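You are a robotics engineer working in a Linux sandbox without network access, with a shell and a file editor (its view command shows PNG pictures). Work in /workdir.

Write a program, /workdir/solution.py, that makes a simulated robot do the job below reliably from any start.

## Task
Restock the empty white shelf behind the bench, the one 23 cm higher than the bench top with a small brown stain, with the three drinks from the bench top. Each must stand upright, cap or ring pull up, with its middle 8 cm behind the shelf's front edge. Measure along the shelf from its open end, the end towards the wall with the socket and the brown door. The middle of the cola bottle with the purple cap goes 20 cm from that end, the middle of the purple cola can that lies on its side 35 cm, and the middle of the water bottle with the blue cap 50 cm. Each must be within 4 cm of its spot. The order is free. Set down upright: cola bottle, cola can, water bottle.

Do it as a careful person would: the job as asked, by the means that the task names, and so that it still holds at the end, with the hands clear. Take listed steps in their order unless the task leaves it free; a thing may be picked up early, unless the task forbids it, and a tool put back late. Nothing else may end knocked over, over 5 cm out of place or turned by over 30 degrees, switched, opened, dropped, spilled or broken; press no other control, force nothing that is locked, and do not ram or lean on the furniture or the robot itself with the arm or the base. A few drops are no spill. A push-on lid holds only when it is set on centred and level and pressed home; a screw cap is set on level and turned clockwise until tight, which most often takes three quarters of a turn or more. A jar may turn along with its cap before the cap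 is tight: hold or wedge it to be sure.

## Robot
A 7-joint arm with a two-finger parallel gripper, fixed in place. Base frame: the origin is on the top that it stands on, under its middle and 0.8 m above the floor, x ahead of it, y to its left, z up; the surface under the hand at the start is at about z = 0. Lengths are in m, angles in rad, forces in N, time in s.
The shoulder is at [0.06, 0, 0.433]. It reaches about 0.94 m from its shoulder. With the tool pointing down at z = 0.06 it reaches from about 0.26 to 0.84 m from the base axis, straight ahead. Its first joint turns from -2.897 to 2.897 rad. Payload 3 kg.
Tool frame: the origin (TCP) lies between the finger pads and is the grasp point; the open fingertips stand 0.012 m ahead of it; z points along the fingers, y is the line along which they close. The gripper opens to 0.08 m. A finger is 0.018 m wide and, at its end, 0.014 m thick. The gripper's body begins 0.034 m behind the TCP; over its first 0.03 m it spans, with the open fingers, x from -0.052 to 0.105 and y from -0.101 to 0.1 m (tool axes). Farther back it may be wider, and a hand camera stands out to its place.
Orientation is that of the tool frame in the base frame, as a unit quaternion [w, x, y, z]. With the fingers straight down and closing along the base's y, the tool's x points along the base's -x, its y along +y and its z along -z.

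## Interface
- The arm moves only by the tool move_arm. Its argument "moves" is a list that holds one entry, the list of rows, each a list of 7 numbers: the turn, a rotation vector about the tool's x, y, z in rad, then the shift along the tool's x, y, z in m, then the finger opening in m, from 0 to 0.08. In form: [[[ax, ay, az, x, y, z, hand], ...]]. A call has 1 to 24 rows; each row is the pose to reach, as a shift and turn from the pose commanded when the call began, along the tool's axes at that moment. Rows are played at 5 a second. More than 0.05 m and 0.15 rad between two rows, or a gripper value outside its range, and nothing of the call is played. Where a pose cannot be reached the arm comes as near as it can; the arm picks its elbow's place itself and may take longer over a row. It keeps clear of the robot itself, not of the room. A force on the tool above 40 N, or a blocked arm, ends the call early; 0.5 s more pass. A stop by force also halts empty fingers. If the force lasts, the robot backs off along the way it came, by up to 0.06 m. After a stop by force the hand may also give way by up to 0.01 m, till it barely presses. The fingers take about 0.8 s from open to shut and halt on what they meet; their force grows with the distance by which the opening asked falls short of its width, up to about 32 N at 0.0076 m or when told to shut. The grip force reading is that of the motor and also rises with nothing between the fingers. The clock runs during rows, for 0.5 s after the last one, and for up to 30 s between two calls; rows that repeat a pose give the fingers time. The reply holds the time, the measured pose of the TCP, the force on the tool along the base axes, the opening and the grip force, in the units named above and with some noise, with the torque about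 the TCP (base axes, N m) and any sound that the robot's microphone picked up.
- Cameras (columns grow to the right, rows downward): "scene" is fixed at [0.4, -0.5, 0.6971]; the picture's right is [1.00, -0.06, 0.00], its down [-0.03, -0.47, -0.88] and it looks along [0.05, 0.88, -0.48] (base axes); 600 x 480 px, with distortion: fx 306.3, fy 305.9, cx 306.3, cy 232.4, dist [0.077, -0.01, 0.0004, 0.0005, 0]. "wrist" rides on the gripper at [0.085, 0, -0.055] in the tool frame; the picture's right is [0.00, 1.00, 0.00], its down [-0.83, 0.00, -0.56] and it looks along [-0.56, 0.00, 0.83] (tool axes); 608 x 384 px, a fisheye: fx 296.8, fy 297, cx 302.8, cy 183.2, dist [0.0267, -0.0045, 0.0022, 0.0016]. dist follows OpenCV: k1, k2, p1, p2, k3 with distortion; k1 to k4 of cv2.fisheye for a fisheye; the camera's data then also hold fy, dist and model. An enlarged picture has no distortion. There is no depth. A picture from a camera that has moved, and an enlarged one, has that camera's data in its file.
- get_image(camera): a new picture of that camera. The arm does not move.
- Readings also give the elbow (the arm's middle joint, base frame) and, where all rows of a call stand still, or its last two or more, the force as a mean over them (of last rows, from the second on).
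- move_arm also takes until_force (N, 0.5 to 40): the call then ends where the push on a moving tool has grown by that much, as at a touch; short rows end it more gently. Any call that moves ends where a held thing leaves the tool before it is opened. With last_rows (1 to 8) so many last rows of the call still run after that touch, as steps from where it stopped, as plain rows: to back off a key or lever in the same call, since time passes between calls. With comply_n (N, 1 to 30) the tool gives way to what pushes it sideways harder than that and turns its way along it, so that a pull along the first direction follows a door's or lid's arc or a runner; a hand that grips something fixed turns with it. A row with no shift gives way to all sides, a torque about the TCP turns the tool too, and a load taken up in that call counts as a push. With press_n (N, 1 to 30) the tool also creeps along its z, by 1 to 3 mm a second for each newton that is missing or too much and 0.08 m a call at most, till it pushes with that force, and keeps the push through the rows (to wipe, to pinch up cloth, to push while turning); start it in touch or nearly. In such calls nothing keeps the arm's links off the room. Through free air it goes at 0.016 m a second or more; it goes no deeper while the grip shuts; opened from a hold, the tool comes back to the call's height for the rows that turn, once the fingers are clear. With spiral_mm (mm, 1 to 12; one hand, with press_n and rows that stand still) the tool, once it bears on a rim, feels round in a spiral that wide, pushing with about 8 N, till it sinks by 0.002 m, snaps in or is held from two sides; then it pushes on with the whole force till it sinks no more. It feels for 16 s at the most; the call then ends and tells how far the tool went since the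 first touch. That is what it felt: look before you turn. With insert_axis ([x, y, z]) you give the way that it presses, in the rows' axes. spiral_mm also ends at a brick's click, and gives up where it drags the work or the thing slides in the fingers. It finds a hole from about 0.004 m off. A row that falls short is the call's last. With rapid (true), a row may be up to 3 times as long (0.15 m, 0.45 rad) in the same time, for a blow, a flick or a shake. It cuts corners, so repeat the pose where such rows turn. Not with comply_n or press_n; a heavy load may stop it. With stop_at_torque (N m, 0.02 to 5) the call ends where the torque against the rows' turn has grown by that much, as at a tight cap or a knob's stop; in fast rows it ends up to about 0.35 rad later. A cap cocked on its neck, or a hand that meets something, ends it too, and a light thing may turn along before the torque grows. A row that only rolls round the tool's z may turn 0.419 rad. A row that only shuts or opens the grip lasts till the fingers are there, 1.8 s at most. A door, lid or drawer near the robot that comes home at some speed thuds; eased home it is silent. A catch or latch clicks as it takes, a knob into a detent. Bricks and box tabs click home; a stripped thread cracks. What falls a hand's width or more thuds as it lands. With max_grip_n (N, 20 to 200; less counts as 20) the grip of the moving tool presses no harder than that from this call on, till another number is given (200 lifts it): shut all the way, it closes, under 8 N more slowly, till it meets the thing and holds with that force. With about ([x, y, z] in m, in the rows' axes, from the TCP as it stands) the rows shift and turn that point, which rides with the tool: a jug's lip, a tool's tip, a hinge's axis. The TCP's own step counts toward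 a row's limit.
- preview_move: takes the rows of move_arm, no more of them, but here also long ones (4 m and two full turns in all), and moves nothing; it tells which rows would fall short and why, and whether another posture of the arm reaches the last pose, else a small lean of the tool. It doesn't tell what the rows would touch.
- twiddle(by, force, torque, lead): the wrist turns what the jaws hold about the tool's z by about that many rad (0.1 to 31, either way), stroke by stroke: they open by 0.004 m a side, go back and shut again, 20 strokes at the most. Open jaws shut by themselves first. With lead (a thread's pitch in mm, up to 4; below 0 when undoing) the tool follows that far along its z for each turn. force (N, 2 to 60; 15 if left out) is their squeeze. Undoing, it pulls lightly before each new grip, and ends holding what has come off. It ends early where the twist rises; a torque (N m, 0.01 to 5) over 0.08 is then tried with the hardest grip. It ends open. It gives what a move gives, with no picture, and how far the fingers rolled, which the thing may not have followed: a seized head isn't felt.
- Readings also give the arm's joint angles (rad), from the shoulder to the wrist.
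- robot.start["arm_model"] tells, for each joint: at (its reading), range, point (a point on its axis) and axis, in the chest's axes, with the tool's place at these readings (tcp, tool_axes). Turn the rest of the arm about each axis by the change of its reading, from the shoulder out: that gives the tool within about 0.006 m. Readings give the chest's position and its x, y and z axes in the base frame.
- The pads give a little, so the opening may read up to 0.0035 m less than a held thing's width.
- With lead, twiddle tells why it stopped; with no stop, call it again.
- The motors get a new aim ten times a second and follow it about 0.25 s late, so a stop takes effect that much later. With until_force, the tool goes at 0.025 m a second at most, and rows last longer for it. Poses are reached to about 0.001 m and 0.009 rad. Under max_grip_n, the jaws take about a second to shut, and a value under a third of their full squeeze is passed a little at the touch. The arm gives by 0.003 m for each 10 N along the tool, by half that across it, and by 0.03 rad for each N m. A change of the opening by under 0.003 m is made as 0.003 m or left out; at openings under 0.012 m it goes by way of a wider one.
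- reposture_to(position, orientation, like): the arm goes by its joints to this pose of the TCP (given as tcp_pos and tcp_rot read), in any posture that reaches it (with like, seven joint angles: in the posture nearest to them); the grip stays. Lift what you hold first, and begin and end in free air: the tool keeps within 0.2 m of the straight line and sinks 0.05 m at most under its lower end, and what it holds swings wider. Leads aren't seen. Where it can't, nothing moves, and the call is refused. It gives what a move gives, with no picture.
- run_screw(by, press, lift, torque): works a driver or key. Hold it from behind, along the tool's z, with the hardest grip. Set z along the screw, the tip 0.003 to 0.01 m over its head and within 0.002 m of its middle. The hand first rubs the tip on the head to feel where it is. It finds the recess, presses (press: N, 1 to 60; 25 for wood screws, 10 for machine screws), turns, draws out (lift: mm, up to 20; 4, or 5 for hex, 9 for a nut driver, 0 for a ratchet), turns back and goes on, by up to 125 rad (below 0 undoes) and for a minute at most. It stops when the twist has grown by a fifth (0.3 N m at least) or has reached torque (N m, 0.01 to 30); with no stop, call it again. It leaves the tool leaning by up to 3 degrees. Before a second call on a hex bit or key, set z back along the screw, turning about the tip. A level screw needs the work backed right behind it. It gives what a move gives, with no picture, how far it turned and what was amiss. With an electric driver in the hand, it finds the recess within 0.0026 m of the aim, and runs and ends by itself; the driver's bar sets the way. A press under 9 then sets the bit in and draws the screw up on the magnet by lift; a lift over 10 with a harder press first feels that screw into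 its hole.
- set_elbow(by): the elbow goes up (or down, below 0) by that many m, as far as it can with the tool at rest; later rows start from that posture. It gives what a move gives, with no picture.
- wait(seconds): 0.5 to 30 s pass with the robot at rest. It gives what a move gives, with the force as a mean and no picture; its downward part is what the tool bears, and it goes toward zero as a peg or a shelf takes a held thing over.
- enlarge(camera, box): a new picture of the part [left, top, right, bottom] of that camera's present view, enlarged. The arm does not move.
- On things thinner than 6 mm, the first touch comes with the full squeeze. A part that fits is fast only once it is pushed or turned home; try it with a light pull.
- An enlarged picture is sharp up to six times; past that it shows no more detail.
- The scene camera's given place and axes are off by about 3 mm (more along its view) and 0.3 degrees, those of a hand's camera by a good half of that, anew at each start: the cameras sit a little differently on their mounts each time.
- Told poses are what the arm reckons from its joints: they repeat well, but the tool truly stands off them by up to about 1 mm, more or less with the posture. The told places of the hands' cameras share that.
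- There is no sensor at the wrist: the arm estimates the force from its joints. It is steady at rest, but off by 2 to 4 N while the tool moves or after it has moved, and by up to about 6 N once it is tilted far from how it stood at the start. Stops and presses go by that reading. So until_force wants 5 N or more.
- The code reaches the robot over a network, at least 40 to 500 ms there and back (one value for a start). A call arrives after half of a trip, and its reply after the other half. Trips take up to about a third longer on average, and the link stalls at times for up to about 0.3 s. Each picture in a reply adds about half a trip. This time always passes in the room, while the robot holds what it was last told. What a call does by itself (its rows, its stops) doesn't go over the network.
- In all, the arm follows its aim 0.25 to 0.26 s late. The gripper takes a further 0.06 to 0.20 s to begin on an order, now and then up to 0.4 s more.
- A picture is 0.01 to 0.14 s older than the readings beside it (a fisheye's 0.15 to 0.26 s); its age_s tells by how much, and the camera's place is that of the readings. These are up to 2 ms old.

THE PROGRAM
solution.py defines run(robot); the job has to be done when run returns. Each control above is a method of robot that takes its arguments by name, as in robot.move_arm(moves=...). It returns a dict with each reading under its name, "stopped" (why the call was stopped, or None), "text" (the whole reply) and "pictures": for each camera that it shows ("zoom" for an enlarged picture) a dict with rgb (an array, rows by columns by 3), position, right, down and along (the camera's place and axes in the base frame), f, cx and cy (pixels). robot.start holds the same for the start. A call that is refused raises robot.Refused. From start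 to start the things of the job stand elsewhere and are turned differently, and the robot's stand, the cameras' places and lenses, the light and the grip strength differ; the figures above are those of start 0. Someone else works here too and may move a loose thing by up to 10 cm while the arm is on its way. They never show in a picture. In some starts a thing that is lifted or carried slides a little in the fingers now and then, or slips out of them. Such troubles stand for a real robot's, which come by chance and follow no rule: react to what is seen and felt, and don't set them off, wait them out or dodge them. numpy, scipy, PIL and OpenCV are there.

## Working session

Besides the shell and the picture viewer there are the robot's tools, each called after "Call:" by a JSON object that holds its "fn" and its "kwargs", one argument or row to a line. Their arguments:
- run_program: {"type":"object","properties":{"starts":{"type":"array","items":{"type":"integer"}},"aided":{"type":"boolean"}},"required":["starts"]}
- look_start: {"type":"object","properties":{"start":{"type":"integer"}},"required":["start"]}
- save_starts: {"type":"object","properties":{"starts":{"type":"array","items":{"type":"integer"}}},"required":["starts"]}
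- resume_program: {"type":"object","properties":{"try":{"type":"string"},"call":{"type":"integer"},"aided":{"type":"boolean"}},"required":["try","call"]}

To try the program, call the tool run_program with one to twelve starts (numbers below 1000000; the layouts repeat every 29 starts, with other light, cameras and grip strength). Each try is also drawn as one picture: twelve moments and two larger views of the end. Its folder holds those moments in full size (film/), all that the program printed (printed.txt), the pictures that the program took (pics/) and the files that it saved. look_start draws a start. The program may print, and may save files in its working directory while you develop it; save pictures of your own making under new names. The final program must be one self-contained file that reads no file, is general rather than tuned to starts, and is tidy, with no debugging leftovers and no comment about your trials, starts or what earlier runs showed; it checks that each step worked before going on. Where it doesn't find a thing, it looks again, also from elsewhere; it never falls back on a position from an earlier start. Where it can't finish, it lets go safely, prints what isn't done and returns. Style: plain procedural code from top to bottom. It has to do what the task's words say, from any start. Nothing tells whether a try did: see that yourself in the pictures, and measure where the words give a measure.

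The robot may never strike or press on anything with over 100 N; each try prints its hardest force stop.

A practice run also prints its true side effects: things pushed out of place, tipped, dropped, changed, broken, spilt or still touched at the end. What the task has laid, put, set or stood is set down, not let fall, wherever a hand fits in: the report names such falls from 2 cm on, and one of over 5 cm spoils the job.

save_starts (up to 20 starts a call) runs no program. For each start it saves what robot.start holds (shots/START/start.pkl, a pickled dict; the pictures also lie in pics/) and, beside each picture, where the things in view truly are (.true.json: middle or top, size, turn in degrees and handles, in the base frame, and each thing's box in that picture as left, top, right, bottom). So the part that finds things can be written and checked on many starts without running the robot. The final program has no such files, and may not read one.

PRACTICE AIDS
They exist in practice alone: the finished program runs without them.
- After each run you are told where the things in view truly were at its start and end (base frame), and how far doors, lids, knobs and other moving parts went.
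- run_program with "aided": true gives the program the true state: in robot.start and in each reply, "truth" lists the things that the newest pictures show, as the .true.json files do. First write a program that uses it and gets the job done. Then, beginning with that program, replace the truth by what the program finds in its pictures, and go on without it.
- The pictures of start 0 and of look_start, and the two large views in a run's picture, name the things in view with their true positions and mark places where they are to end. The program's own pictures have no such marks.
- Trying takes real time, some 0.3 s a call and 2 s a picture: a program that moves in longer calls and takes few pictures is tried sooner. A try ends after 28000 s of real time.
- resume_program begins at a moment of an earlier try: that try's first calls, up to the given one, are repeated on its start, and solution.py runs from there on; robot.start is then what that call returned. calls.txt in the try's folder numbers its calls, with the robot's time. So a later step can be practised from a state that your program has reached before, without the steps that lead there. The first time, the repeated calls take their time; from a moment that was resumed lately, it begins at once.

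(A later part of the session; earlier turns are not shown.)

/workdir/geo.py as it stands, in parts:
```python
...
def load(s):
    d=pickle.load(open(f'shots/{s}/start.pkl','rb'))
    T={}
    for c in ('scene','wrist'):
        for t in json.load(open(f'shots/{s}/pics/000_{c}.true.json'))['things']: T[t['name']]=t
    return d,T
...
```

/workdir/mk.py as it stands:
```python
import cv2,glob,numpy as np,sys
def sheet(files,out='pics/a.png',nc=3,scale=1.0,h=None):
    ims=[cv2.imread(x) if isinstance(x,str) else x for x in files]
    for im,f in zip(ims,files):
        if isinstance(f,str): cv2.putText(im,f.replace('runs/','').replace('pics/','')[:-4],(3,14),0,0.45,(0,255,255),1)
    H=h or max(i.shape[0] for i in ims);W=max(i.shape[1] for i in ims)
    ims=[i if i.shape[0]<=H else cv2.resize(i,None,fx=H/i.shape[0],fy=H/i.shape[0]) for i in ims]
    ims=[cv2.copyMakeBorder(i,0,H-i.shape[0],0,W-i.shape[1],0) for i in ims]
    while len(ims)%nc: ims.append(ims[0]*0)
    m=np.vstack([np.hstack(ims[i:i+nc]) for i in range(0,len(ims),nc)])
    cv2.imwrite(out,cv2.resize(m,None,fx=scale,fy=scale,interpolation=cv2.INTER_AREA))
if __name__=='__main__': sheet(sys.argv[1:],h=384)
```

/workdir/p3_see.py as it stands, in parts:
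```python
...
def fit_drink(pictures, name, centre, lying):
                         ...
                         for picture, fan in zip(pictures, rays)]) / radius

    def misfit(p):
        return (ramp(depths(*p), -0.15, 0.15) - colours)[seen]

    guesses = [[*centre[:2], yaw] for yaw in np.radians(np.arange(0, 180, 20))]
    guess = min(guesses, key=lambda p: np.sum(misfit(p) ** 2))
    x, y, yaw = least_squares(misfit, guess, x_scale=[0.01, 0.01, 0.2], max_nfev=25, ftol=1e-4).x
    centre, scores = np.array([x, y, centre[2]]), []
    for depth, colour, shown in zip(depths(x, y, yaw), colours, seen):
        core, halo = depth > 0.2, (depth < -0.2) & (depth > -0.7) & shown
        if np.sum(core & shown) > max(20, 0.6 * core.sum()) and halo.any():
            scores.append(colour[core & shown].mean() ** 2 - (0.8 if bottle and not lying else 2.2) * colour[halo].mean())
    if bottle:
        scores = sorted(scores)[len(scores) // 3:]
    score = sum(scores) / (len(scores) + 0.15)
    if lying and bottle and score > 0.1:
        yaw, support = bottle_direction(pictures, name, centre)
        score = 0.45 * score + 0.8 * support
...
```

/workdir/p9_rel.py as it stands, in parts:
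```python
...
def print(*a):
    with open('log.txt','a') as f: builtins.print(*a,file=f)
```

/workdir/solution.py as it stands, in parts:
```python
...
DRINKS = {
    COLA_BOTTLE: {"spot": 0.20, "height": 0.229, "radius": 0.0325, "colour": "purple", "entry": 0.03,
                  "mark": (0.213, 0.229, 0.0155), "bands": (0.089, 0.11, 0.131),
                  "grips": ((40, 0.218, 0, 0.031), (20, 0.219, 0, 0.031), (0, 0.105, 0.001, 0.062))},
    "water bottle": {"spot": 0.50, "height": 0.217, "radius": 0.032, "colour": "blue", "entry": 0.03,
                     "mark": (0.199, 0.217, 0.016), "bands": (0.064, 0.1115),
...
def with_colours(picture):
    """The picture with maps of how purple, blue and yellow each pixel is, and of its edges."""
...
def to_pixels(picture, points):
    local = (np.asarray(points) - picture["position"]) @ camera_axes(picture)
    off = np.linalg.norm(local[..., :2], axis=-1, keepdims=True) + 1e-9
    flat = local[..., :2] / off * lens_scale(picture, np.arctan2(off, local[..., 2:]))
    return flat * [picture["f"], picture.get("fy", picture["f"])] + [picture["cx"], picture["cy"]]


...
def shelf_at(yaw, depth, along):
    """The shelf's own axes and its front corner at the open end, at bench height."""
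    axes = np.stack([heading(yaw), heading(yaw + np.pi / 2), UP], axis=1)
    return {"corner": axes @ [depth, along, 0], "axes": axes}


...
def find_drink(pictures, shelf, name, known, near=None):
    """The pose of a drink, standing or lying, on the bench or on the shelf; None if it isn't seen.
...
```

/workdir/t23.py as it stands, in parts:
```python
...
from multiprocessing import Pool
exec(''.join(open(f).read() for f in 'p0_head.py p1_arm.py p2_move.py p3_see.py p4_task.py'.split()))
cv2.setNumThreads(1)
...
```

Call:
{"fn": "run_program", "kwargs": {
  "starts": [402,403,404,405,406,407,408,409,410,411,412,413]
}}

```text
start 402: the program ran to its end; ended at 131 s after 90 calls; force stops 0; side effects: none; picture: runs/023_start402/film.png
truly, at the start (base frame, m): cola bottle middle [0.257, 0.472, 0.113], turned -69.0 degrees; bench rack drinks shelf top [0.812, 0.33, 0.23], turned 0.0 degrees; cola can middle [0.355, 0.557, 0.033], turned 0.0 degrees; water bottle middle [0.287, 0.31, 0.107], turned -60.0 degrees; bottle cap middle [0.257, 0.472, 0.221], turned -69.0 degrees; lid middle [0.287, 0.31, 0.21], turned -61.0 degrees
truly, at the end (base frame, m): cola bottle middle [0.701, -0.069, 0.343], turned -134.0 degrees; bench rack drinks shelf top [0.812, 0.33, 0.23], turned 0.0 degrees; cola can middle [0.708, 0.078, 0.288], turned -91.0 degrees; water bottle middle [0.702, 0.229, 0.337], turned -50.0 degrees; lid middle [0.702, 0.229, 0.44], turned -50.0 degrees; bottle cap middle [0.701, -0.069, 0.451], turned -134.0 degrees; ring pull middle [0.708, 0.078, 0.344], turned to -0.0 degrees (shut 0.0, open 100.0)
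truly, parts that move: spray bottle trigger turns from 0 (shut) to 20 (open) degrees: -0 at the start, -0 to -0 on the way, -0 at the end; kitchen scale tare button slides from 0 (shut) to 2 (open) mm: -0 at the start, -0 to -0 on the way, -0 at the end; ring pull turns from 0 (shut) to 100 (open) degrees: -0 at the start, -0 to -0 on the way, -0 at the end
Done: the three drinks stand on their spots.

start 403: the program ran to its end; ended at 157 s after 89 calls; force stops 0; side effects: none; picture: runs/023_start403/film.png
truly, at the start (base frame, m): cola bottle middle [0.37, 0.386, 0.113], turned 1.0 degrees; bench rack drinks shelf top [0.812, 0.38, 0.23], turned 0.0 degrees; cola can middle [0.355, 0.607, 0.033], turned 0.0 degrees; water bottle middle [0.498, 0.261, 0.107], turned 11.0 degrees; spray bottle trigger middle [0.535, -0.153, 0.225], turned to -0.0 degrees (shut 0.0, open 20.0); lid middle [0.498, 0.261, 0.21], turned 11.0 degrees
truly, at the end (base frame, m): cola bottle middle [0.699, -0.02, 0.343], turned -34.0 degrees; bench rack drinks shelf top [0.812, 0.38, 0.23], turned 0.0 degrees; cola can middle [0.7, 0.129, 0.288], turned -85.0 degrees; water bottle middle [0.699, 0.281, 0.337], turned 12.0 degrees; bottle cap middle [0.699, -0.02, 0.451], turned -34.0 degrees; lid middle [0.699, 0.281, 0.44], turned 12.0 degrees; ring pull middle [0.699, 0.129, 0.344], turned to -0.0 degrees (shut 0.0, open 100.0)
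truly, parts that move: spray bottle trigger turns from 0 (shut) to 20 (open) degrees: -0 at the start, -0 to -0 on the way, -0 at the end; kitchen scale tare button slides from 0 (shut) to 2 (open) mm: -0 at the start, -0 to -0 on the way, -0 at the end; ring pull turns from 0 (shut) to 100 (open) degrees: -0 at the start, -0 to -0 on the way, -0 at the end
Done: the three drinks stand on their spots.

start 404: the program ran to its end; ended at 128 s after 90 calls; force stops 0; side effects: none; picture: runs/023_start404/film.png
truly, at the start (base frame, m): cola bottle middle [0.42, 0.385, 0.113], turned -92.0 degrees; bench rack drinks shelf top [0.812, 0.28, 0.23], turned 0.0 degrees; cola can middle [0.355, 0.507, 0.033], turned 0.0 degrees; water bottle middle [0.548, 0.158, 0.107], turned 17.0 degrees; bottle cap middle [0.42, 0.385, 0.221], turned -92.0 degrees
truly, at the end (base frame, m): cola bottle middle [0.697, -0.119, 0.343], turned -127.0 degrees; bench rack drinks shelf top [0.812, 0.28, 0.23], turned 0.0 degrees; cola can middle [0.702, 0.03, 0.288], turned -96.0 degrees; water bottle middle [0.698, 0.18, 0.337], turned 22.0 degrees; bottle cap middle [0.697, -0.119, 0.451], turned -127.0 degrees; spray bottle trigger middle [0.535, -0.253, 0.225], turned to -0.0 degrees (shut 0.0, open 20.0)
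truly, parts that move: spray bottle trigger turns from 0 (shut) to 20 (open) degrees: -0 at the start, -0 to -0 on the way, -0 at the end; kitchen scale tare button slides from 0 (shut) to 2 (open) mm: -0 at the start, -0 to -0 on the way, -0 at the end; ring pull turns from 0 (shut) to 100 (open) degrees: -0 at the start, -0 to -0 on the way, -0 at the end
Done: the three drinks stand on their spots.

start 405: the program ran to its end; ended at 155 s after 89 calls; force stops 0; side effects: none; picture: runs/023_start405/film.png
truly, at the start (base frame, m): cola bottle middle [0.217, 0.295, 0.113], turned 35.0 degrees; bench rack drinks shelf top [0.812, 0.33, 0.23], turned 0.0 degrees; cola can middle [0.355, 0.557, 0.033], turned 0.0 degrees; water bottle middle [0.542, 0.468, 0.107], turned -155.0 degrees; spray bottle trigger middle [0.535, -0.203, 0.225], turned to -0.0 degrees (shut 0.0, open 20.0); bottle cap middle [0.217, 0.295, 0.221], turned 35.0 degrees; lid middle [0.542, 0.468, 0.21], turned -155.0 degrees
truly, at the end (base frame, m): cola bottle middle [0.704, -0.075, 0.343], turned 49.0 degrees; bench rack drinks shelf top [0.812, 0.33, 0.23], turned 0.0 degrees; cola can middle [0.703, 0.077, 0.288], turned -93.0 degrees; water bottle middle [0.704, 0.225, 0.337], turned -170.0 degrees; lid middle [0.704, 0.225, 0.44], turned -170.0 degrees; bottle cap middle [0.704, -0.075, 0.451], turned 49.0 degrees; ring pull middle [0.702, 0.077, 0.344], turned to -0.0 degrees (shut 0.0, open 100.0)
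truly, parts that move: spray bottle trigger turns from 0 (shut) to 20 (open) degrees: -0 at the start, -0 to -0 on the way, -0 at the end; ring pull turns from 0 (shut) to 100 (open) degrees: -0 at the start, -0 to -0 on the way, -0 at the end
Done: the three drinks stand on their spots.

start 406: the program ran to its end; ended at 153 s after 106 calls; force stops 0; side effects: none; picture: runs/023_start406/film.png
truly, at the start (base frame, m): cola bottle middle [0.272, 0.312, 0.113], turned 110.0 degrees; bench rack drinks shelf top [0.812, 0.38, 0.23], turned 0.0 degrees; cola can middle [0.355, 0.607, 0.033], turned 0.0 degrees; water bottle middle [0.356, 0.488, 0.107], turned 177.0 degrees; bottle cap middle [0.272, 0.312, 0.221], turned 110.0 degrees; lid middle [0.356, 0.488, 0.21], turned 177.0 degrees
truly, at the end (base frame, m): cola bottle middle [0.701, -0.023, 0.343], turned 115.0 degrees; cola can middle [0.705, 0.123, 0.288], turned -86.0 degrees; water bottle middle [0.702, 0.274, 0.337], turned 142.0 degrees; bottle cap middle [0.701, -0.023, 0.451], turned 115.0 degrees; lid middle [0.702, 0.274, 0.44], turned 142.0 degrees; ring pull middle [0.704, 0.123, 0.344], turned to -0.0 degrees (shut 0.0, open 100.0)
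truly, parts that move: spray bottle trigger turns from 0 (shut) to 20 (open) degrees: -0 at the start, -0 to -0 on the way, -0 at the end; kitchen scale tare button slides from 0 (shut) to 2 (open) mm: -0 at the start, -0 to -0 on the way, -0 at the end; ring pull turns from 0 (shut) to 100 (open) degrees: -0 at the start, -0 to -0 on the way, -0 at the end
Done: the three drinks stand on their spots.

start 407: the program ran to its end; ended at 136 s after 90 calls; force stops 0; side effects: none; picture: runs/023_start407/film.png
truly, at the start (base frame, m): cola bottle middle [0.56, 0.229, 0.113], turned 99.0 degrees; bench rack drinks shelf top [0.812, 0.28, 0.23], turned 0.0 degrees; cola can middle [0.355, 0.507, 0.033], turned 0.0 degrees; water bottle middle [0.52, 0.589, 0.107], turned 104.0 degrees; bottle cap middle [0.56, 0.229, 0.221], turned 99.0 degrees; lid middle [0.52, 0.589, 0.21], turned 104.0 degrees
truly, at the end (base frame, m): cola bottle middle [0.698, -0.121, 0.343], turned 84.0 degrees; cola can middle [0.701, 0.029, 0.288], turned -96.0 degrees; bottle cap middle [0.698, -0.121, 0.451], turned 84.0 degrees; spray bottle trigger middle [0.535, -0.253, 0.225], turned to -0.0 degrees (shut 0.0, open 20.0)
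truly, parts that move: spray bottle trigger turns from 0 (shut) to 20 (open) degrees: -0 at the start, -0 to -0 on the way, -0 at the end; kitchen scale tare button slides from 0 (shut) to 2 (open) mm: -0 at the start, -0 to -0 on the way, -0 at the end; ring pull turns from 0 (shut) to 100 (open) degrees: -0 at the start, -0 to -0 on the way, -0 at the end
Done: the three drinks stand on their spots.

start 408: the program ran to its end; ended at 134 s after 91 calls; force stops 0; side effects: none; picture: runs/023_start408/film.png
truly, at the start (base frame, m): cola bottle middle [0.2, 0.391, 0.113], turned -24.0 degrees; bench rack drinks shelf top [0.812, 0.43, 0.23], turned 0.0 degrees; cola can middle [0.355, 0.657, 0.033], turned 0.0 degrees; water bottle middle [0.537, 0.584, 0.107], turned 40.0 degrees; bottle cap middle [0.2, 0.391, 0.221], turned -24.0 degrees
truly, at the end (base frame, m): cola bottle middle [0.698, 0.023, 0.343], turned -29.0 degrees; bench rack drinks shelf top [0.812, 0.43, 0.23], turned 0.0 degrees; cola can middle [0.7, 0.173, 0.288], turned -86.0 degrees; water bottle middle [0.701, 0.322, 0.337], turned 25.0 degrees; bottle cap middle [0.698, 0.023, 0.451], turned -29.0 degrees; lid middle [0.701, 0.322, 0.44], turned 25.0 degrees; ring pull middle [0.699, 0.172, 0.344], turned to -0.0 degrees (shut 0.0, open 100.0)
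truly, parts that move: spray bottle trigger turns from 0 (shut) to 20 (open) degrees: -0 at the start, -0 to -0 on the way, -0 at the end; ring pull turns from 0 (shut) to 100 (open) degrees: -0 at the start, -0 to -0 on the way, -0 at the end; kitchen scale tare button slides from 0 (shut) to 2 (open) mm: -0 at the start, -0 to -0 on the way, -0 at the end
Done: the three drinks stand on their spots.

start 409: the program ran to its end; ended at 144 s after 89 calls; force stops 0; side effects: none; picture: runs/023_start409/film.png
truly, at the start (base frame, m): cola bottle middle [0.18, 0.328, 0.113], turned 63.0 degrees; bench rack drinks shelf top [0.812, 0.38, 0.23], turned 0.0 degrees; cola can middle [0.355, 0.607, 0.033], turned 0.0 degrees; water bottle middle [0.564, 0.402, 0.107], turned 178.0 degrees; bottle cap middle [0.18, 0.328, 0.221], turned 62.0 degrees; lid middle [0.564, 0.402, 0.21], turned 178.0 degrees
truly, at the end (base frame, m): cola bottle middle [0.702, -0.027, 0.343], turned 58.0 degrees; bench rack drinks shelf top [0.812, 0.38, 0.23], turned 0.0 degrees; cola can middle [0.7, 0.124, 0.288], turned -92.0 degrees; water bottle middle [0.702, 0.273, 0.337], turned 173.0 degrees; bottle cap middle [0.702, -0.027, 0.451], turned 58.0 degrees; lid middle [0.702, 0.273, 0.44], turned 173.0 degrees; ring pull middle [0.7, 0.124, 0.344], turned to -0.0 degrees (shut 0.0, open 100.0)
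truly, parts that move: spray bottle trigger turns from 0 (shut) to 20 (open) degrees: -0 at the start, -0 to -0 on the way, -0 at the end; ring pull turns from 0 (shut) to 100 (open) degrees: -0 at the start, -0 to -0 on the way, -0 at the end; kitchen scale tare button slides from 0 (shut) to 2 (open) mm: -0 at the start, -0 to -0 on the way, -0 at the end
Done: the three drinks stand on their spots.

start 410: the program ran to its end; ended at 141 s after 91 calls; force stops 0; side effects: none; picture: runs/023_start410/film.png
truly, at the start (base frame, m): cola bottle middle [0.424, 0.082, 0.113], turned 102.0 degrees; bench rack drinks shelf top [0.808, -0.341, 0.23], turned -45.0 degrees; cola can middle [0.645, 0.143, 0.033], turned -45.0 degrees; water bottle middle [0.767, 0.031, 0.107], turned 179.0 degrees; bottle cap middle [0.424, 0.082, 0.221], turned 102.0 degrees
truly, at the end (base frame, m): cola bottle middle [0.44, -0.554, 0.343], turned 102.0 degrees; bench rack drinks shelf top [0.808, -0.341, 0.23], turned -45.0 degrees; cola can middle [0.549, -0.446, 0.288], turned -138.0 degrees; water bottle middle [0.655, -0.34, 0.337], turned 149.0 degrees; bottle cap middle [0.44, -0.554, 0.451], turned 102.0 degrees; lid middle [0.655, -0.34, 0.44], turned 149.0 degrees; ring pull middle [0.548, -0.445, 0.344], turned to -0.0 degrees (shut 0.0, open 100.0)
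truly, parts that move: spray bottle trigger turns from 0 (shut) to 20 (open) degrees: -0 at the start, -0 to -0 on the way, -0 at the end; ring pull turns from 0 (shut) to 100 (open) degrees: -0 at the start, -0 to -0 on the way, -0 at the end; kitchen scale tare button slides from 0 (shut) to 2 (open) mm: -0 at the start, -0 to -0 on the way, -0 at the end
Done: the three drinks stand on their spots.

start 411: the program ran to its end; ended at 136 s after 89 calls; force stops 0; side effects: none; picture: runs/023_start411/film.png
truly, at the start (base frame, m): cola bottle middle [0.358, 0.188, 0.113], turned -89.0 degrees; bench rack drinks shelf top [0.878, -0.27, 0.23], turned -45.0 degrees; cola can middle [0.716, 0.214, 0.033], turned -45.0 degrees; water bottle middle [0.728, 0.032, 0.107], turned -44.0 degrees; bottle cap middle [0.358, 0.188, 0.221], turned -89.0 degrees; lid middle [0.728, 0.032, 0.21], turned -44.0 degrees
truly, at the end (base frame, m): cola bottle middle [0.513, -0.478, 0.343], turned -100.0 degrees; bench rack drinks shelf top [0.878, -0.27, 0.23], turned -45.0 degrees; cola can middle [0.629, -0.377, 0.288], turned -131.0 degrees; water bottle middle [0.73, -0.266, 0.337], turned -65.0 degrees; bottle cap middle [0.513, -0.478, 0.451], turned -100.0 degrees; ring pull middle [0.628, -0.376, 0.344], turned to -0.0 degrees (shut 0.0, open 100.0); lid middle [0.73, -0.266, 0.44], turned -65.0 degrees; spray bottle trigger middle [0.305, -0.451, 0.225], turned to -0.0 degrees (shut 0.0, open 20.0)
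truly, parts that move: spray bottle trigger turns from 0 (shut) to 20 (open) degrees: -0 at the start, -0 to -0 on the way, -0 at the end; left bench drawer slides from 0 (shut) to 380 (open) mm: 0 at the start, 0 to 0 on the way, 0 at the end; ring pull turns from 0 (shut) to 100 (open) degrees: -0 at the start, -0 to -0 on the way, -0 at the end
Done: the three drinks stand on their spots.

start 412: the program ran to its end; ended at 140 s after 91 calls; force stops 0; side effects: none; picture: runs/023_start412/film.png
truly, at the start (base frame, m): cola bottle middle [0.179, 0.413, 0.113], turned 154.0 degrees; bench rack drinks shelf top [0.812, 0.33, 0.23], turned 0.0 degrees; cola can middle [0.355, 0.557, 0.033], turned 0.0 degrees; water bottle middle [0.574, 0.543, 0.107], turned -141.0 degrees; bottle cap middle [0.179, 0.413, 0.221], turned 154.0 degrees
truly, at the end (base frame, m): cola bottle middle [0.697, -0.07, 0.343], turned 129.0 degrees; bench rack drinks shelf top [0.812, 0.33, 0.23], turned 0.0 degrees; cola can middle [0.7, 0.078, 0.288], turned -91.0 degrees; water bottle middle [0.7, 0.228, 0.337], turned -146.0 degrees; lid middle [0.7, 0.228, 0.44], turned -146.0 degrees; bottle cap middle [0.697, -0.07, 0.451], turned 129.0 degrees; ring pull middle [0.699, 0.078, 0.344], turned to -0.0 degrees (shut 0.0, open 100.0)
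truly, parts that move: spray bottle trigger turns from 0 (shut) to 20 (open) degrees: -0 at the start, -0 to -0 on the way, -0 at the end; ring pull turns from 0 (shut) to 100 (open) degrees: -0 at the start, -0 to -0 on the way, -0 at the end; kitchen scale tare button slides from 0 (shut) to 2 (open) mm: -0 at the start, -0 to -0 on the way, -0 at the end
Done: the three drinks stand on their spots.

start 413: the program ran to its end; ended at 151 s after 91 calls; force stops 0; side effects: none; picture: runs/023_start413/film.png
truly, at the start (base frame, m): cola bottle middle [0.179, 0.253, 0.113], turned -179.0 degrees; bench rack drinks shelf top [0.812, 0.43, 0.23], turned 0.0 degrees; cola can middle [0.355, 0.657, 0.033], turned 0.0 degrees; water bottle middle [0.46, 0.743, 0.107], turned 21.0 degrees; spray bottle trigger middle [0.535, -0.103, 0.225], turned to -0.0 degrees (shut 0.0, open 20.0)
truly, at the end (base frame, m): cola bottle middle [0.693, 0.025, 0.343], turned -124.0 degrees; bench rack drinks shelf top [0.812, 0.43, 0.23], turned 0.0 degrees; cola can middle [0.697, 0.175, 0.288], turned -87.0 degrees; water bottle middle [0.698, 0.326, 0.337], turned -14.0 degrees; bottle cap middle [0.693, 0.025, 0.451], turned -124.0 degrees; lid middle [0.698, 0.326, 0.44], turned -14.0 degrees; ring pull middle [0.696, 0.175, 0.344], turned to -0.0 degrees (shut 0.0, open 100.0)
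truly, parts that move: spray bottle trigger turns from 0 (shut) to 20 (open) degrees: -0 at the start, -0 to -0 on the way, -0 at the end; kitchen scale tare button slides from 0 (shut) to 2 (open) mm: -0 at the start, -0 to -0 on the way, -0 at the end; ink pad lid turns from 0 (shut) to 180 (open) degrees: 180 at the start, 180 to 180 on the way, 180 at the end; ring pull turns from 0 (shut) to 100 (open) degrees: -0 at the start, -0 to -0 on the way, -0 at the end
Done: the three drinks stand on their spots.
```

```bash
cd /workdir && python3 - <<'E'
import glob,cv2,numpy as np
from mk import sheet
ims=[]
for s in(407,404):
    f=cv2.imread(f'runs/023_start{s}/film.png');ims.append(cv2.resize(f[600:,640:],(608,384)))
    z=sorted(glob.glob(f'runs/023_start{s}/pics/*zoom*.png'));w=sorted(glob.glob(f'runs/023_start{s}/pics/*wrist.png'))
    ims.append(cv2.resize(cv2.imread(z[-1]),(384,384)) if z else ims[-1]*0)
    print(s,z[-1:],w[-3:])
sheet(ims,nc=2,scale=0.9)
E
awk 'length>120{print NR": "$0}' solution.py; awk '{print $4}' runs/023_start406/calls.txt | uniq -c | awk '{printf "%s%s ",substr($2,1,1),$1}'
```

```text
407 ['runs/023_start407/pics/091_zoom.png'] ['runs/023_start407/pics/106_wrist.png', 'runs/023_start407/pics/109_wrist.png', 'runs/023_start407/pics/111_wrist.png']
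404 ['runs/023_start404/pics/090_zoom.png'] ['runs/023_start404/pics/105_wrist.png', 'runs/023_start404/pics/108_wrist.png', 'runs/023_start404/pics/110_wrist.png']
571:             scores.append(colour[core & shown].mean() ** 2 - (0.8 if bottle and not lying else 2.2) * colour[halo].mean())
r2 g1 r1 g1 r1 g1 r1 g1 r1 g1 r1 g1 r1 g1 r2 g1 m1 g1 m5 r2 m5 g1 r1 g1 m1 g1 m5 r1 m5 g1 r2 g1 r1 g1 r1 g1 r1 g1 r1 g1 r1 g1 r1 g1 r4 g1 e1 m1 g1 m5 r4 m6 g1 e1 r4 g1 r1 g1 r1 g1 r1 g1 r1 g1 r1 g1 r1 g1 
```

View /workdir/pics/a.png

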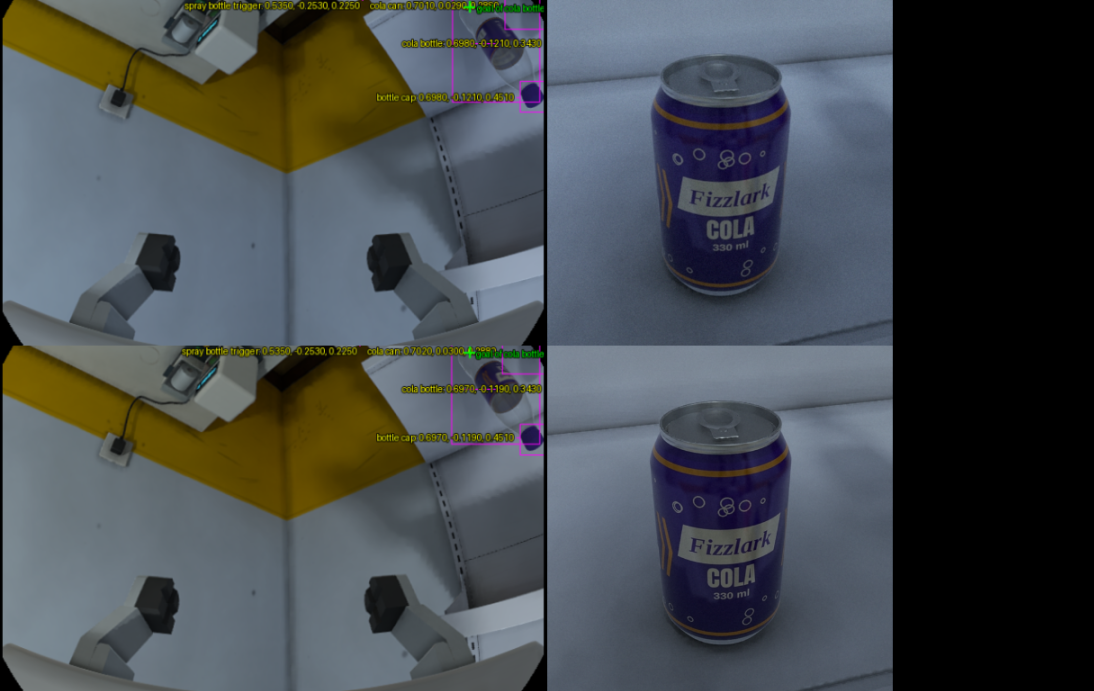

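```bash
cd /workdir && python3 - <<'E'
import glob,cv2,json,numpy as np
from solution import *
from mk import sheet
P=[];ims=[]
for f in sorted(glob.glob('runs/023_start407/pics/*wrist.png'))[-7:]:
    j=json.load(open(f[:-3]+'json'));im=cv2.imread(f)
    p={k:(np.array(v) if isinstance(v,list) else v) for k,v in j.items()};p['rgb']=im[...,::-1].copy();P.append(with_colours(p))
    for y,h in((-0.12,0.451),(0.03,0.344),(0.18,0.44)):
        for z in(0.23,h): cv2.drawMarker(im,tuple(to_pixels(p,[0.70,y,z]).astype(int).tolist()),(0,255,0),0,9,1)
    ims.append(im)
sh=shelf_at(0,0.62,-0.32)
for n in DRINKS: print(n,np.round(find_drink(P,sh,n,{})['foot'],3))
sheet(ims[4:6],nc=2,scale=0.9)
E
```

```text
cola bottle [ 0.694 -0.121  0.23 ]
water bottle [0.695 0.179 0.23 ]
cola can [0.703 0.029 0.23 ]
```

View /workdir/pics/a.png

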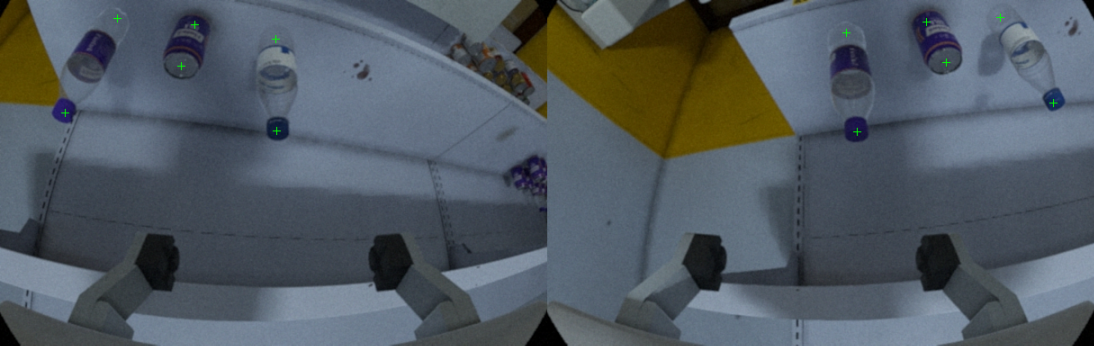

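```bash
cd /workdir && python3 - <<'E'
s=open('p3_see.py').read()
a='''    centre, scores = np.array([x, y, centre[2]]), []
'''
b='''    centre, scores = np.array([x, y, centre[2]]), []
    halo_weight = 0.8 if bottle and not lying else 2.2
'''
assert s.count(a)==1
s=s.replace(a,b).replace("(0.8 if bottle and not lying else 2.2) * colour[halo]","halo_weight * colour[halo]")
open('p3_see.py','w').write(s)
E
cat p0_head.py p1_arm.py p2_move.py p3_see.py p4_task.py > solution.py && python3 -c "import solution" && awk 'length>120' solution.py | wc -l; md5sum solution.py
```

```text
0
7a20df1af4a899fc4c7f562475e2c275  solution.py
```

Call:
{"fn": "run_program", "kwargs": {
  "starts": [414,415,416,417,418,419,420,421,422]
}}

```text
start 414: the program ran to its end; ended at 141 s after 91 calls; force stops 0; side effects: none; picture: runs/024_start414/film.png
truly, at the start (base frame, m): cola bottle middle [0.39, -0.069, 0.113], turned -70.0 degrees; bench rack drinks shelf top [0.808, -0.341, 0.23], turned -45.0 degrees; cola can middle [0.645, 0.143, 0.033], turned -45.0 degrees; water bottle middle [0.742, 0.11, 0.107], turned -28.0 degrees; bottle cap middle [0.39, -0.069, 0.221], turned -70.0 degrees
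truly, at the end (base frame, m): cola bottle middle [0.443, -0.548, 0.343], turned -30.0 degrees; bench rack drinks shelf top [0.808, -0.341, 0.23], turned -45.0 degrees; cola can middle [0.554, -0.45, 0.288], turned -136.0 degrees; water bottle middle [0.656, -0.337, 0.337], turned -68.0 degrees; bottle cap middle [0.443, -0.548, 0.451], turned -30.0 degrees; lid middle [0.656, -0.337, 0.44], turned -68.0 degrees; ring pull middle [0.554, -0.449, 0.344], turned to -0.0 degrees (shut 0.0, open 100.0)
truly, parts that move: kitchen scale tare button slides from 0 (shut) to 2 (open) mm: -0 at the start, -0 to -0 on the way, -0 at the end; spray bottle trigger turns from 0 (shut) to 20 (open) degrees: -0 at the start, -0 to -0 on the way, -0 at the end; ring pull turns from 0 (shut) to 100 (open) degrees: -0 at the start, -0 to -0 on the way, -0 at the end
Done: the three drinks stand on their spots.

start 415: the program ran to its end; ended at 127 s after 88 calls; force stops 0; side effects: none; picture: runs/024_start415/film.png
truly, at the start (base frame, m): cola bottle middle [0.415, 0.259, 0.113], turned 102.0 degrees; bench rack drinks shelf top [0.812, 0.43, 0.23], turned 0.0 degrees; cola can middle [0.355, 0.657, 0.033], turned 0.0 degrees; water bottle middle [0.443, 0.534, 0.107], turned -79.0 degrees; bottle cap middle [0.415, 0.259, 0.221], turned 102.0 degrees; lid middle [0.443, 0.534, 0.21], turned -79.0 degrees
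truly, at the end (base frame, m): cola bottle middle [0.702, 0.023, 0.343], turned 117.0 degrees; bench rack drinks shelf top [0.812, 0.43, 0.23], turned 0.0 degrees; cola can middle [0.708, 0.174, 0.288], turned -86.0 degrees; water bottle middle [0.702, 0.324, 0.337], turned -110.0 degrees; bottle cap middle [0.702, 0.023, 0.451], turned 117.0 degrees; lid middle [0.702, 0.324, 0.44], turned -110.0 degrees; ring pull middle [0.708, 0.174, 0.344], turned to -0.0 degrees (shut 0.0, open 100.0)
truly, parts that move: spray bottle trigger turns from 0 (shut) to 20 (open) degrees: -0 at the start, -0 to -0 on the way, -0 at the end; kitchen scale tare button slides from 0 (shut) to 2 (open) mm: -0 at the start, -0 to -0 on the way, -0 at the end; ink pad lid turns from 0 (shut) to 180 (open) degrees: 180 at the start, 180 to 180 on the way, 180 at the end; ring pull turns from 0 (shut) to 100 (open) degrees: -0 at the start, -0 to -0 on the way, -0 at the end
Done: the three drinks stand on their spots.

start 416: the program ran to its end; ended at 183 s after 89 calls; force stops 0; side effects: none; picture: runs/024_start416/film.png
truly, at the start (base frame, m): cola bottle middle [0.258, 0.326, 0.113], turned -24.0 degrees; bench rack drinks shelf top [0.812, 0.38, 0.23], turned 0.0 degrees; cola can middle [0.355, 0.607, 0.033], turned 0.0 degrees; water bottle middle [0.521, 0.526, 0.107], turned 64.0 degrees; spray bottle trigger middle [0.535, -0.153, 0.225], turned to -0.0 degrees (shut 0.0, open 20.0)
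truly, at the end (base frame, m): cola bottle middle [0.703, -0.021, 0.343], turned -19.0 degrees; bench rack drinks shelf top [0.812, 0.38, 0.23], turned 0.0 degrees; cola can middle [0.719, 0.124, 0.288], turned -90.0 degrees; water bottle middle [0.7, 0.28, 0.337], turned 49.0 degrees; bottle cap middle [0.703, -0.021, 0.451], turned -19.0 degrees; lid middle [0.7, 0.28, 0.44], turned 49.0 degrees; ring pull middle [0.719, 0.124, 0.344], turned to -0.0 degrees (shut 0.0, open 100.0)
truly, parts that move: spray bottle trigger turns from 0 (shut) to 20 (open) degrees: -0 at the start, -0 to -0 on the way, -0 at the end; kitchen scale tare button slides from 0 (shut) to 2 (open) mm: -0 at the start, -0 to -0 on the way, -0 at the end; ring pull turns from 0 (shut) to 100 (open) degrees: -0 at the start, -0 to -0 on the way, -0 at the end
Done: the three drinks stand on their spots.

start 417: the program ran to its end; ended at 159 s after 88 calls; force stops 0; side effects: none; picture: runs/024_start417/film.png
truly, at the start (base frame, m): cola bottle middle [0.453, 0.151, 0.113], turned -129.0 degrees; bench rack drinks shelf top [0.812, 0.33, 0.23], turned 0.0 degrees; cola can middle [0.355, 0.557, 0.033], turned 0.0 degrees; water bottle middle [0.491, 0.339, 0.107], turned -144.0 degrees; spray bottle trigger middle [0.535, -0.203, 0.225], turned to -0.0 degrees (shut 0.0, open 20.0); bottle cap middle [0.453, 0.151, 0.221], turned -129.0 degrees
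truly, at the end (base frame, m): cola bottle middle [0.705, -0.074, 0.343], turned -104.0 degrees; bench rack drinks shelf top [0.812, 0.33, 0.23], turned 0.0 degrees; cola can middle [0.703, 0.075, 0.288], turned -92.0 degrees; water bottle middle [0.707, 0.225, 0.337], turned -154.0 degrees; lid middle [0.707, 0.225, 0.44], turned -154.0 degrees; bottle cap middle [0.705, -0.074, 0.451], turned -104.0 degrees; ring pull middle [0.703, 0.075, 0.344], turned to -0.0 degrees (shut 0.0, open 100.0)
truly, parts that move: spray bottle trigger turns from 0 (shut) to 20 (open) degrees: -0 at the start, -0 to -0 on the way, -0 at the end; kitchen scale tare button slides from 0 (shut) to 2 (open) mm: -0 at the start, -0 to -0 on the way, -0 at the end; ink pad lid turns from 0 (shut) to 180 (open) degrees: 180 at the start, 180 to 180 on the way, 180 at the end; ring pull turns from 0 (shut) to 100 (open) degrees: -0 at the start, -0 to -0 on the way, -0 at the end
Done: the three drinks stand on their spots.

start 418: the program ran to its end; ended at 134 s after 89 calls; force stops 0; side effects: none; picture: runs/024_start418/film.png
truly, at the start (base frame, m): cola bottle middle [0.388, 0.166, 0.113], turned -161.0 degrees; bench rack drinks shelf top [0.812, 0.33, 0.23], turned 0.0 degrees; cola can middle [0.355, 0.557, 0.033], turned 0.0 degrees; water bottle middle [0.511, 0.269, 0.107], turned -134.0 degrees; bottle cap middle [0.388, 0.166, 0.221], turned -161.0 degrees; lid middle [0.511, 0.269, 0.21], turned -134.0 degrees
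truly, at the end (base frame, m): cola bottle middle [0.697, -0.066, 0.343], turned -126.0 degrees; bench rack drinks shelf top [0.812, 0.33, 0.23], turned 0.0 degrees; cola can middle [0.71, 0.08, 0.288], turned -91.0 degrees; water bottle middle [0.694, 0.232, 0.337], turned -139.0 degrees; lid middle [0.694, 0.232, 0.44], turned -139.0 degrees; bottle cap middle [0.697, -0.066, 0.451], turned -126.0 degrees; ring pull middle [0.709, 0.08, 0.344], turned to -0.0 degrees (shut 0.0, open 100.0)
truly, parts that move: spray bottle trigger turns from 0 (shut) to 20 (open) degrees: -0 at the start, -0 to -0 on the way, -0 at the end; kitchen scale tare button slides from 0 (shut) to 2 (open) mm: -0 at the start, -0 to -0 on the way, -0 at the end; ink pad lid turns from 0 (shut) to 180 (open) degrees: 180 at the start, 180 to 180 on the way, 180 at the end; ring pull turns from 0 (shut) to 100 (open) degrees: -0 at the start, -0 to -0 on the way, -0 at the end
Done: the three drinks stand on their spots.

start 419: the program ran to its end; ended at 155 s after 94 calls; force stops 0; side effects: none; picture: runs/024_start419/film.png
truly, at the start (base frame, m): cola bottle middle [0.57, 0.288, 0.113], turned 27.0 degrees; bench rack drinks shelf top [0.812, 0.28, 0.23], turned 0.0 degrees; cola can middle [0.355, 0.507, 0.033], turned 0.0 degrees; water bottle middle [0.268, 0.337, 0.107], turned 64.0 degrees; lid middle [0.268, 0.337, 0.21], turned 64.0 degrees; bottle cap middle [0.57, 0.288, 0.221], turned 27.0 degrees
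truly, at the end (base frame, m): cola bottle middle [0.696, -0.12, 0.343], turned 11.0 degrees; bench rack drinks shelf top [0.812, 0.28, 0.23], turned 0.0 degrees; cola can middle [0.699, 0.03, 0.288], turned -97.0 degrees; water bottle middle [0.697, 0.18, 0.337], turned 59.0 degrees; bottle cap middle [0.696, -0.12, 0.451], turned 11.0 degrees; spray bottle trigger middle [0.535, -0.253, 0.225], turned to -0.0 degrees (shut 0.0, open 20.0)
truly, parts that move: spray bottle trigger turns from 0 (shut) to 20 (open) degrees: -0 at the start, -0 to -0 on the way, -0 at the end; ring pull turns from 0 (shut) to 100 (open) degrees: -0 at the start, -0 to -0 on the way, -0 at the end; kitchen scale tare button slides from 0 (shut) to 2 (open) mm: -0 at the start, -0 to -0 on the way, -0 at the end
Done: the three drinks stand on their spots.

start 420: the program ran to its end; ended at 135 s after 90 calls; force stops 0; side effects: none; picture: runs/024_start420/film.png
truly, at the start (base frame, m): cola bottle middle [0.328, 0.243, 0.113], turned -75.0 degrees; bench rack drinks shelf top [0.812, 0.28, 0.23], turned 0.0 degrees; cola can middle [0.355, 0.507, 0.033], turned 0.0 degrees; water bottle middle [0.581, 0.493, 0.107], turned 83.0 degrees; bottle cap middle [0.328, 0.243, 0.221], turned -75.0 degrees; lid middle [0.581, 0.493, 0.21], turned 82.0 degrees
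truly, at the end (base frame, m): cola bottle middle [0.699, -0.118, 0.343], turned -50.0 degrees; bench rack drinks shelf top [0.812, 0.28, 0.23], turned 0.0 degrees; cola can middle [0.706, 0.03, 0.288], turned -96.0 degrees; water bottle middle [0.699, 0.183, 0.337], turned 78.0 degrees; bottle cap middle [0.699, -0.118, 0.451], turned -50.0 degrees; spray bottle trigger middle [0.535, -0.253, 0.225], turned to -0.0 degrees (shut 0.0, open 20.0)
truly, parts that move: spray bottle trigger turns from 0 (shut) to 20 (open) degrees: -0 at the start, -0 to -0 on the way, -0 at the end; kitchen scale tare button slides from 0 (shut) to 2 (open) mm: -0 at the start, -0 to -0 on the way, -0 at the end; ring pull turns from 0 (shut) to 100 (open) degrees: -0 at the start, -0 to -0 on the way, -0 at the end
Done: the three drinks stand on their spots.

start 421: the program ran to its end; ended at 129 s after 88 calls; force stops 0; side effects: none; picture: runs/024_start421/film.png
truly, at the start (base frame, m): cola bottle middle [0.324, 0.373, 0.113], turned 172.0 degrees; bench rack drinks shelf top [0.812, 0.33, 0.23], turned 0.0 degrees; cola can middle [0.355, 0.557, 0.033], turned 0.0 degrees; water bottle middle [0.511, 0.276, 0.107], turned -104.0 degrees; lid middle [0.511, 0.276, 0.21], turned -104.0 degrees
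truly, at the end (base frame, m): cola bottle middle [0.692, -0.069, 0.343], turned 157.0 degrees; bench rack drinks shelf top [0.812, 0.33, 0.23], turned 0.0 degrees; cola can middle [0.698, 0.08, 0.288], turned -91.0 degrees; water bottle middle [0.694, 0.232, 0.337], turned -109.0 degrees; lid middle [0.694, 0.232, 0.44], turned -109.0 degrees; bottle cap middle [0.692, -0.069, 0.451], turned 157.0 degrees; ring pull middle [0.697, 0.08, 0.344], turned to -0.0 degrees (shut 0.0, open 100.0)
truly, parts that move: spray bottle trigger turns from 0 (shut) to 20 (open) degrees: -0 at the start, -0 to -0 on the way, -0 at the end; kitchen scale tare button slides from 0 (shut) to 2 (open) mm: -0 at the start, -0 to -0 on the way, -0 at the end; ring pull turns from 0 (shut) to 100 (open) degrees: -0 at the start, -0 to -0 on the way, -0 at the end
Done: the three drinks stand on their spots.

start 422: the program ran to its end; ended at 187 s after 126 calls; force stops 0; side effects: none; picture: runs/024_start422/film.png
truly, at the start (base frame, m): cola bottle middle [0.387, 0.442, 0.113], turned -175.0 degrees; bench rack drinks shelf top [0.812, 0.33, 0.23], turned 0.0 degrees; cola can middle [0.355, 0.557, 0.033], turned 0.0 degrees; water bottle middle [0.462, 0.176, 0.107], turned 152.0 degrees; lid middle [0.462, 0.176, 0.21], turned 152.0 degrees; bottle cap middle [0.387, 0.442, 0.221], turned -175.0 degrees
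truly, at the end (base frame, m): cola bottle middle [0.693, -0.067, 0.343], turned 140.0 degrees; bench rack drinks shelf top [0.812, 0.33, 0.23], turned 0.0 degrees; cola can middle [0.692, 0.081, 0.288], turned -86.0 degrees; water bottle middle [0.693, 0.234, 0.337], turned -173.0 degrees; bottle cap middle [0.693, -0.067, 0.451], turned 140.0 degrees
truly, parts that move: spray bottle trigger turns from 0 (shut) to 20 (open) degrees: -0 at the start, -0 to -0 on the way, -0 at the end; kitchen scale tare button slides from 0 (shut) to 2 (open) mm: -0 at the start, -0 to -0 on the way, -0 at the end; ink pad lid turns from 0 (shut) to 180 (open) degrees: 180 at the start, 180 to 180 on the way, 180 at the end; ring pull turns from 0 (shut) to 100 (open) degrees: -0 at the start, -0 to -0 on the way, -0 at the end
Done: the three drinks stand on their spots.
```

```bash
cd /workdir && md5sum solution.py && wc solution.py && ls
```

```text
7a20df1af4a899fc4c7f562475e2c275  solution.py
  930  5558 45366 solution.py
can_cases.pkl
canraw.pkl
ev.py
geo.py
lib0.py
lying.pkl
mk.py
mkd.sh
mont.py
p0_head.py
p0_old.py
p1_arm.py
p2_move.py
p3_old.py
p3_see.py
p4_old.py
p4_task.py
p8_dbg.py
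p9_exp.py
p9_fault.py
p9_rel.py
p9b.py
p9c.py
p9d.py
p9e.py
p9f.py
pics
runs
shots
solution.py
start0
t1.py
t10.py
t11.py
t12.py
t13.py
t14.py
t15.py
t16.py
t17.py
t18.py
t19.py
t2.py
t20.py
t21.py
t22.py
t23.py
t3.py
t4.py
t5.py
t6.py
t7.py
t8.py
t9.py
tab.py
tv.py
```

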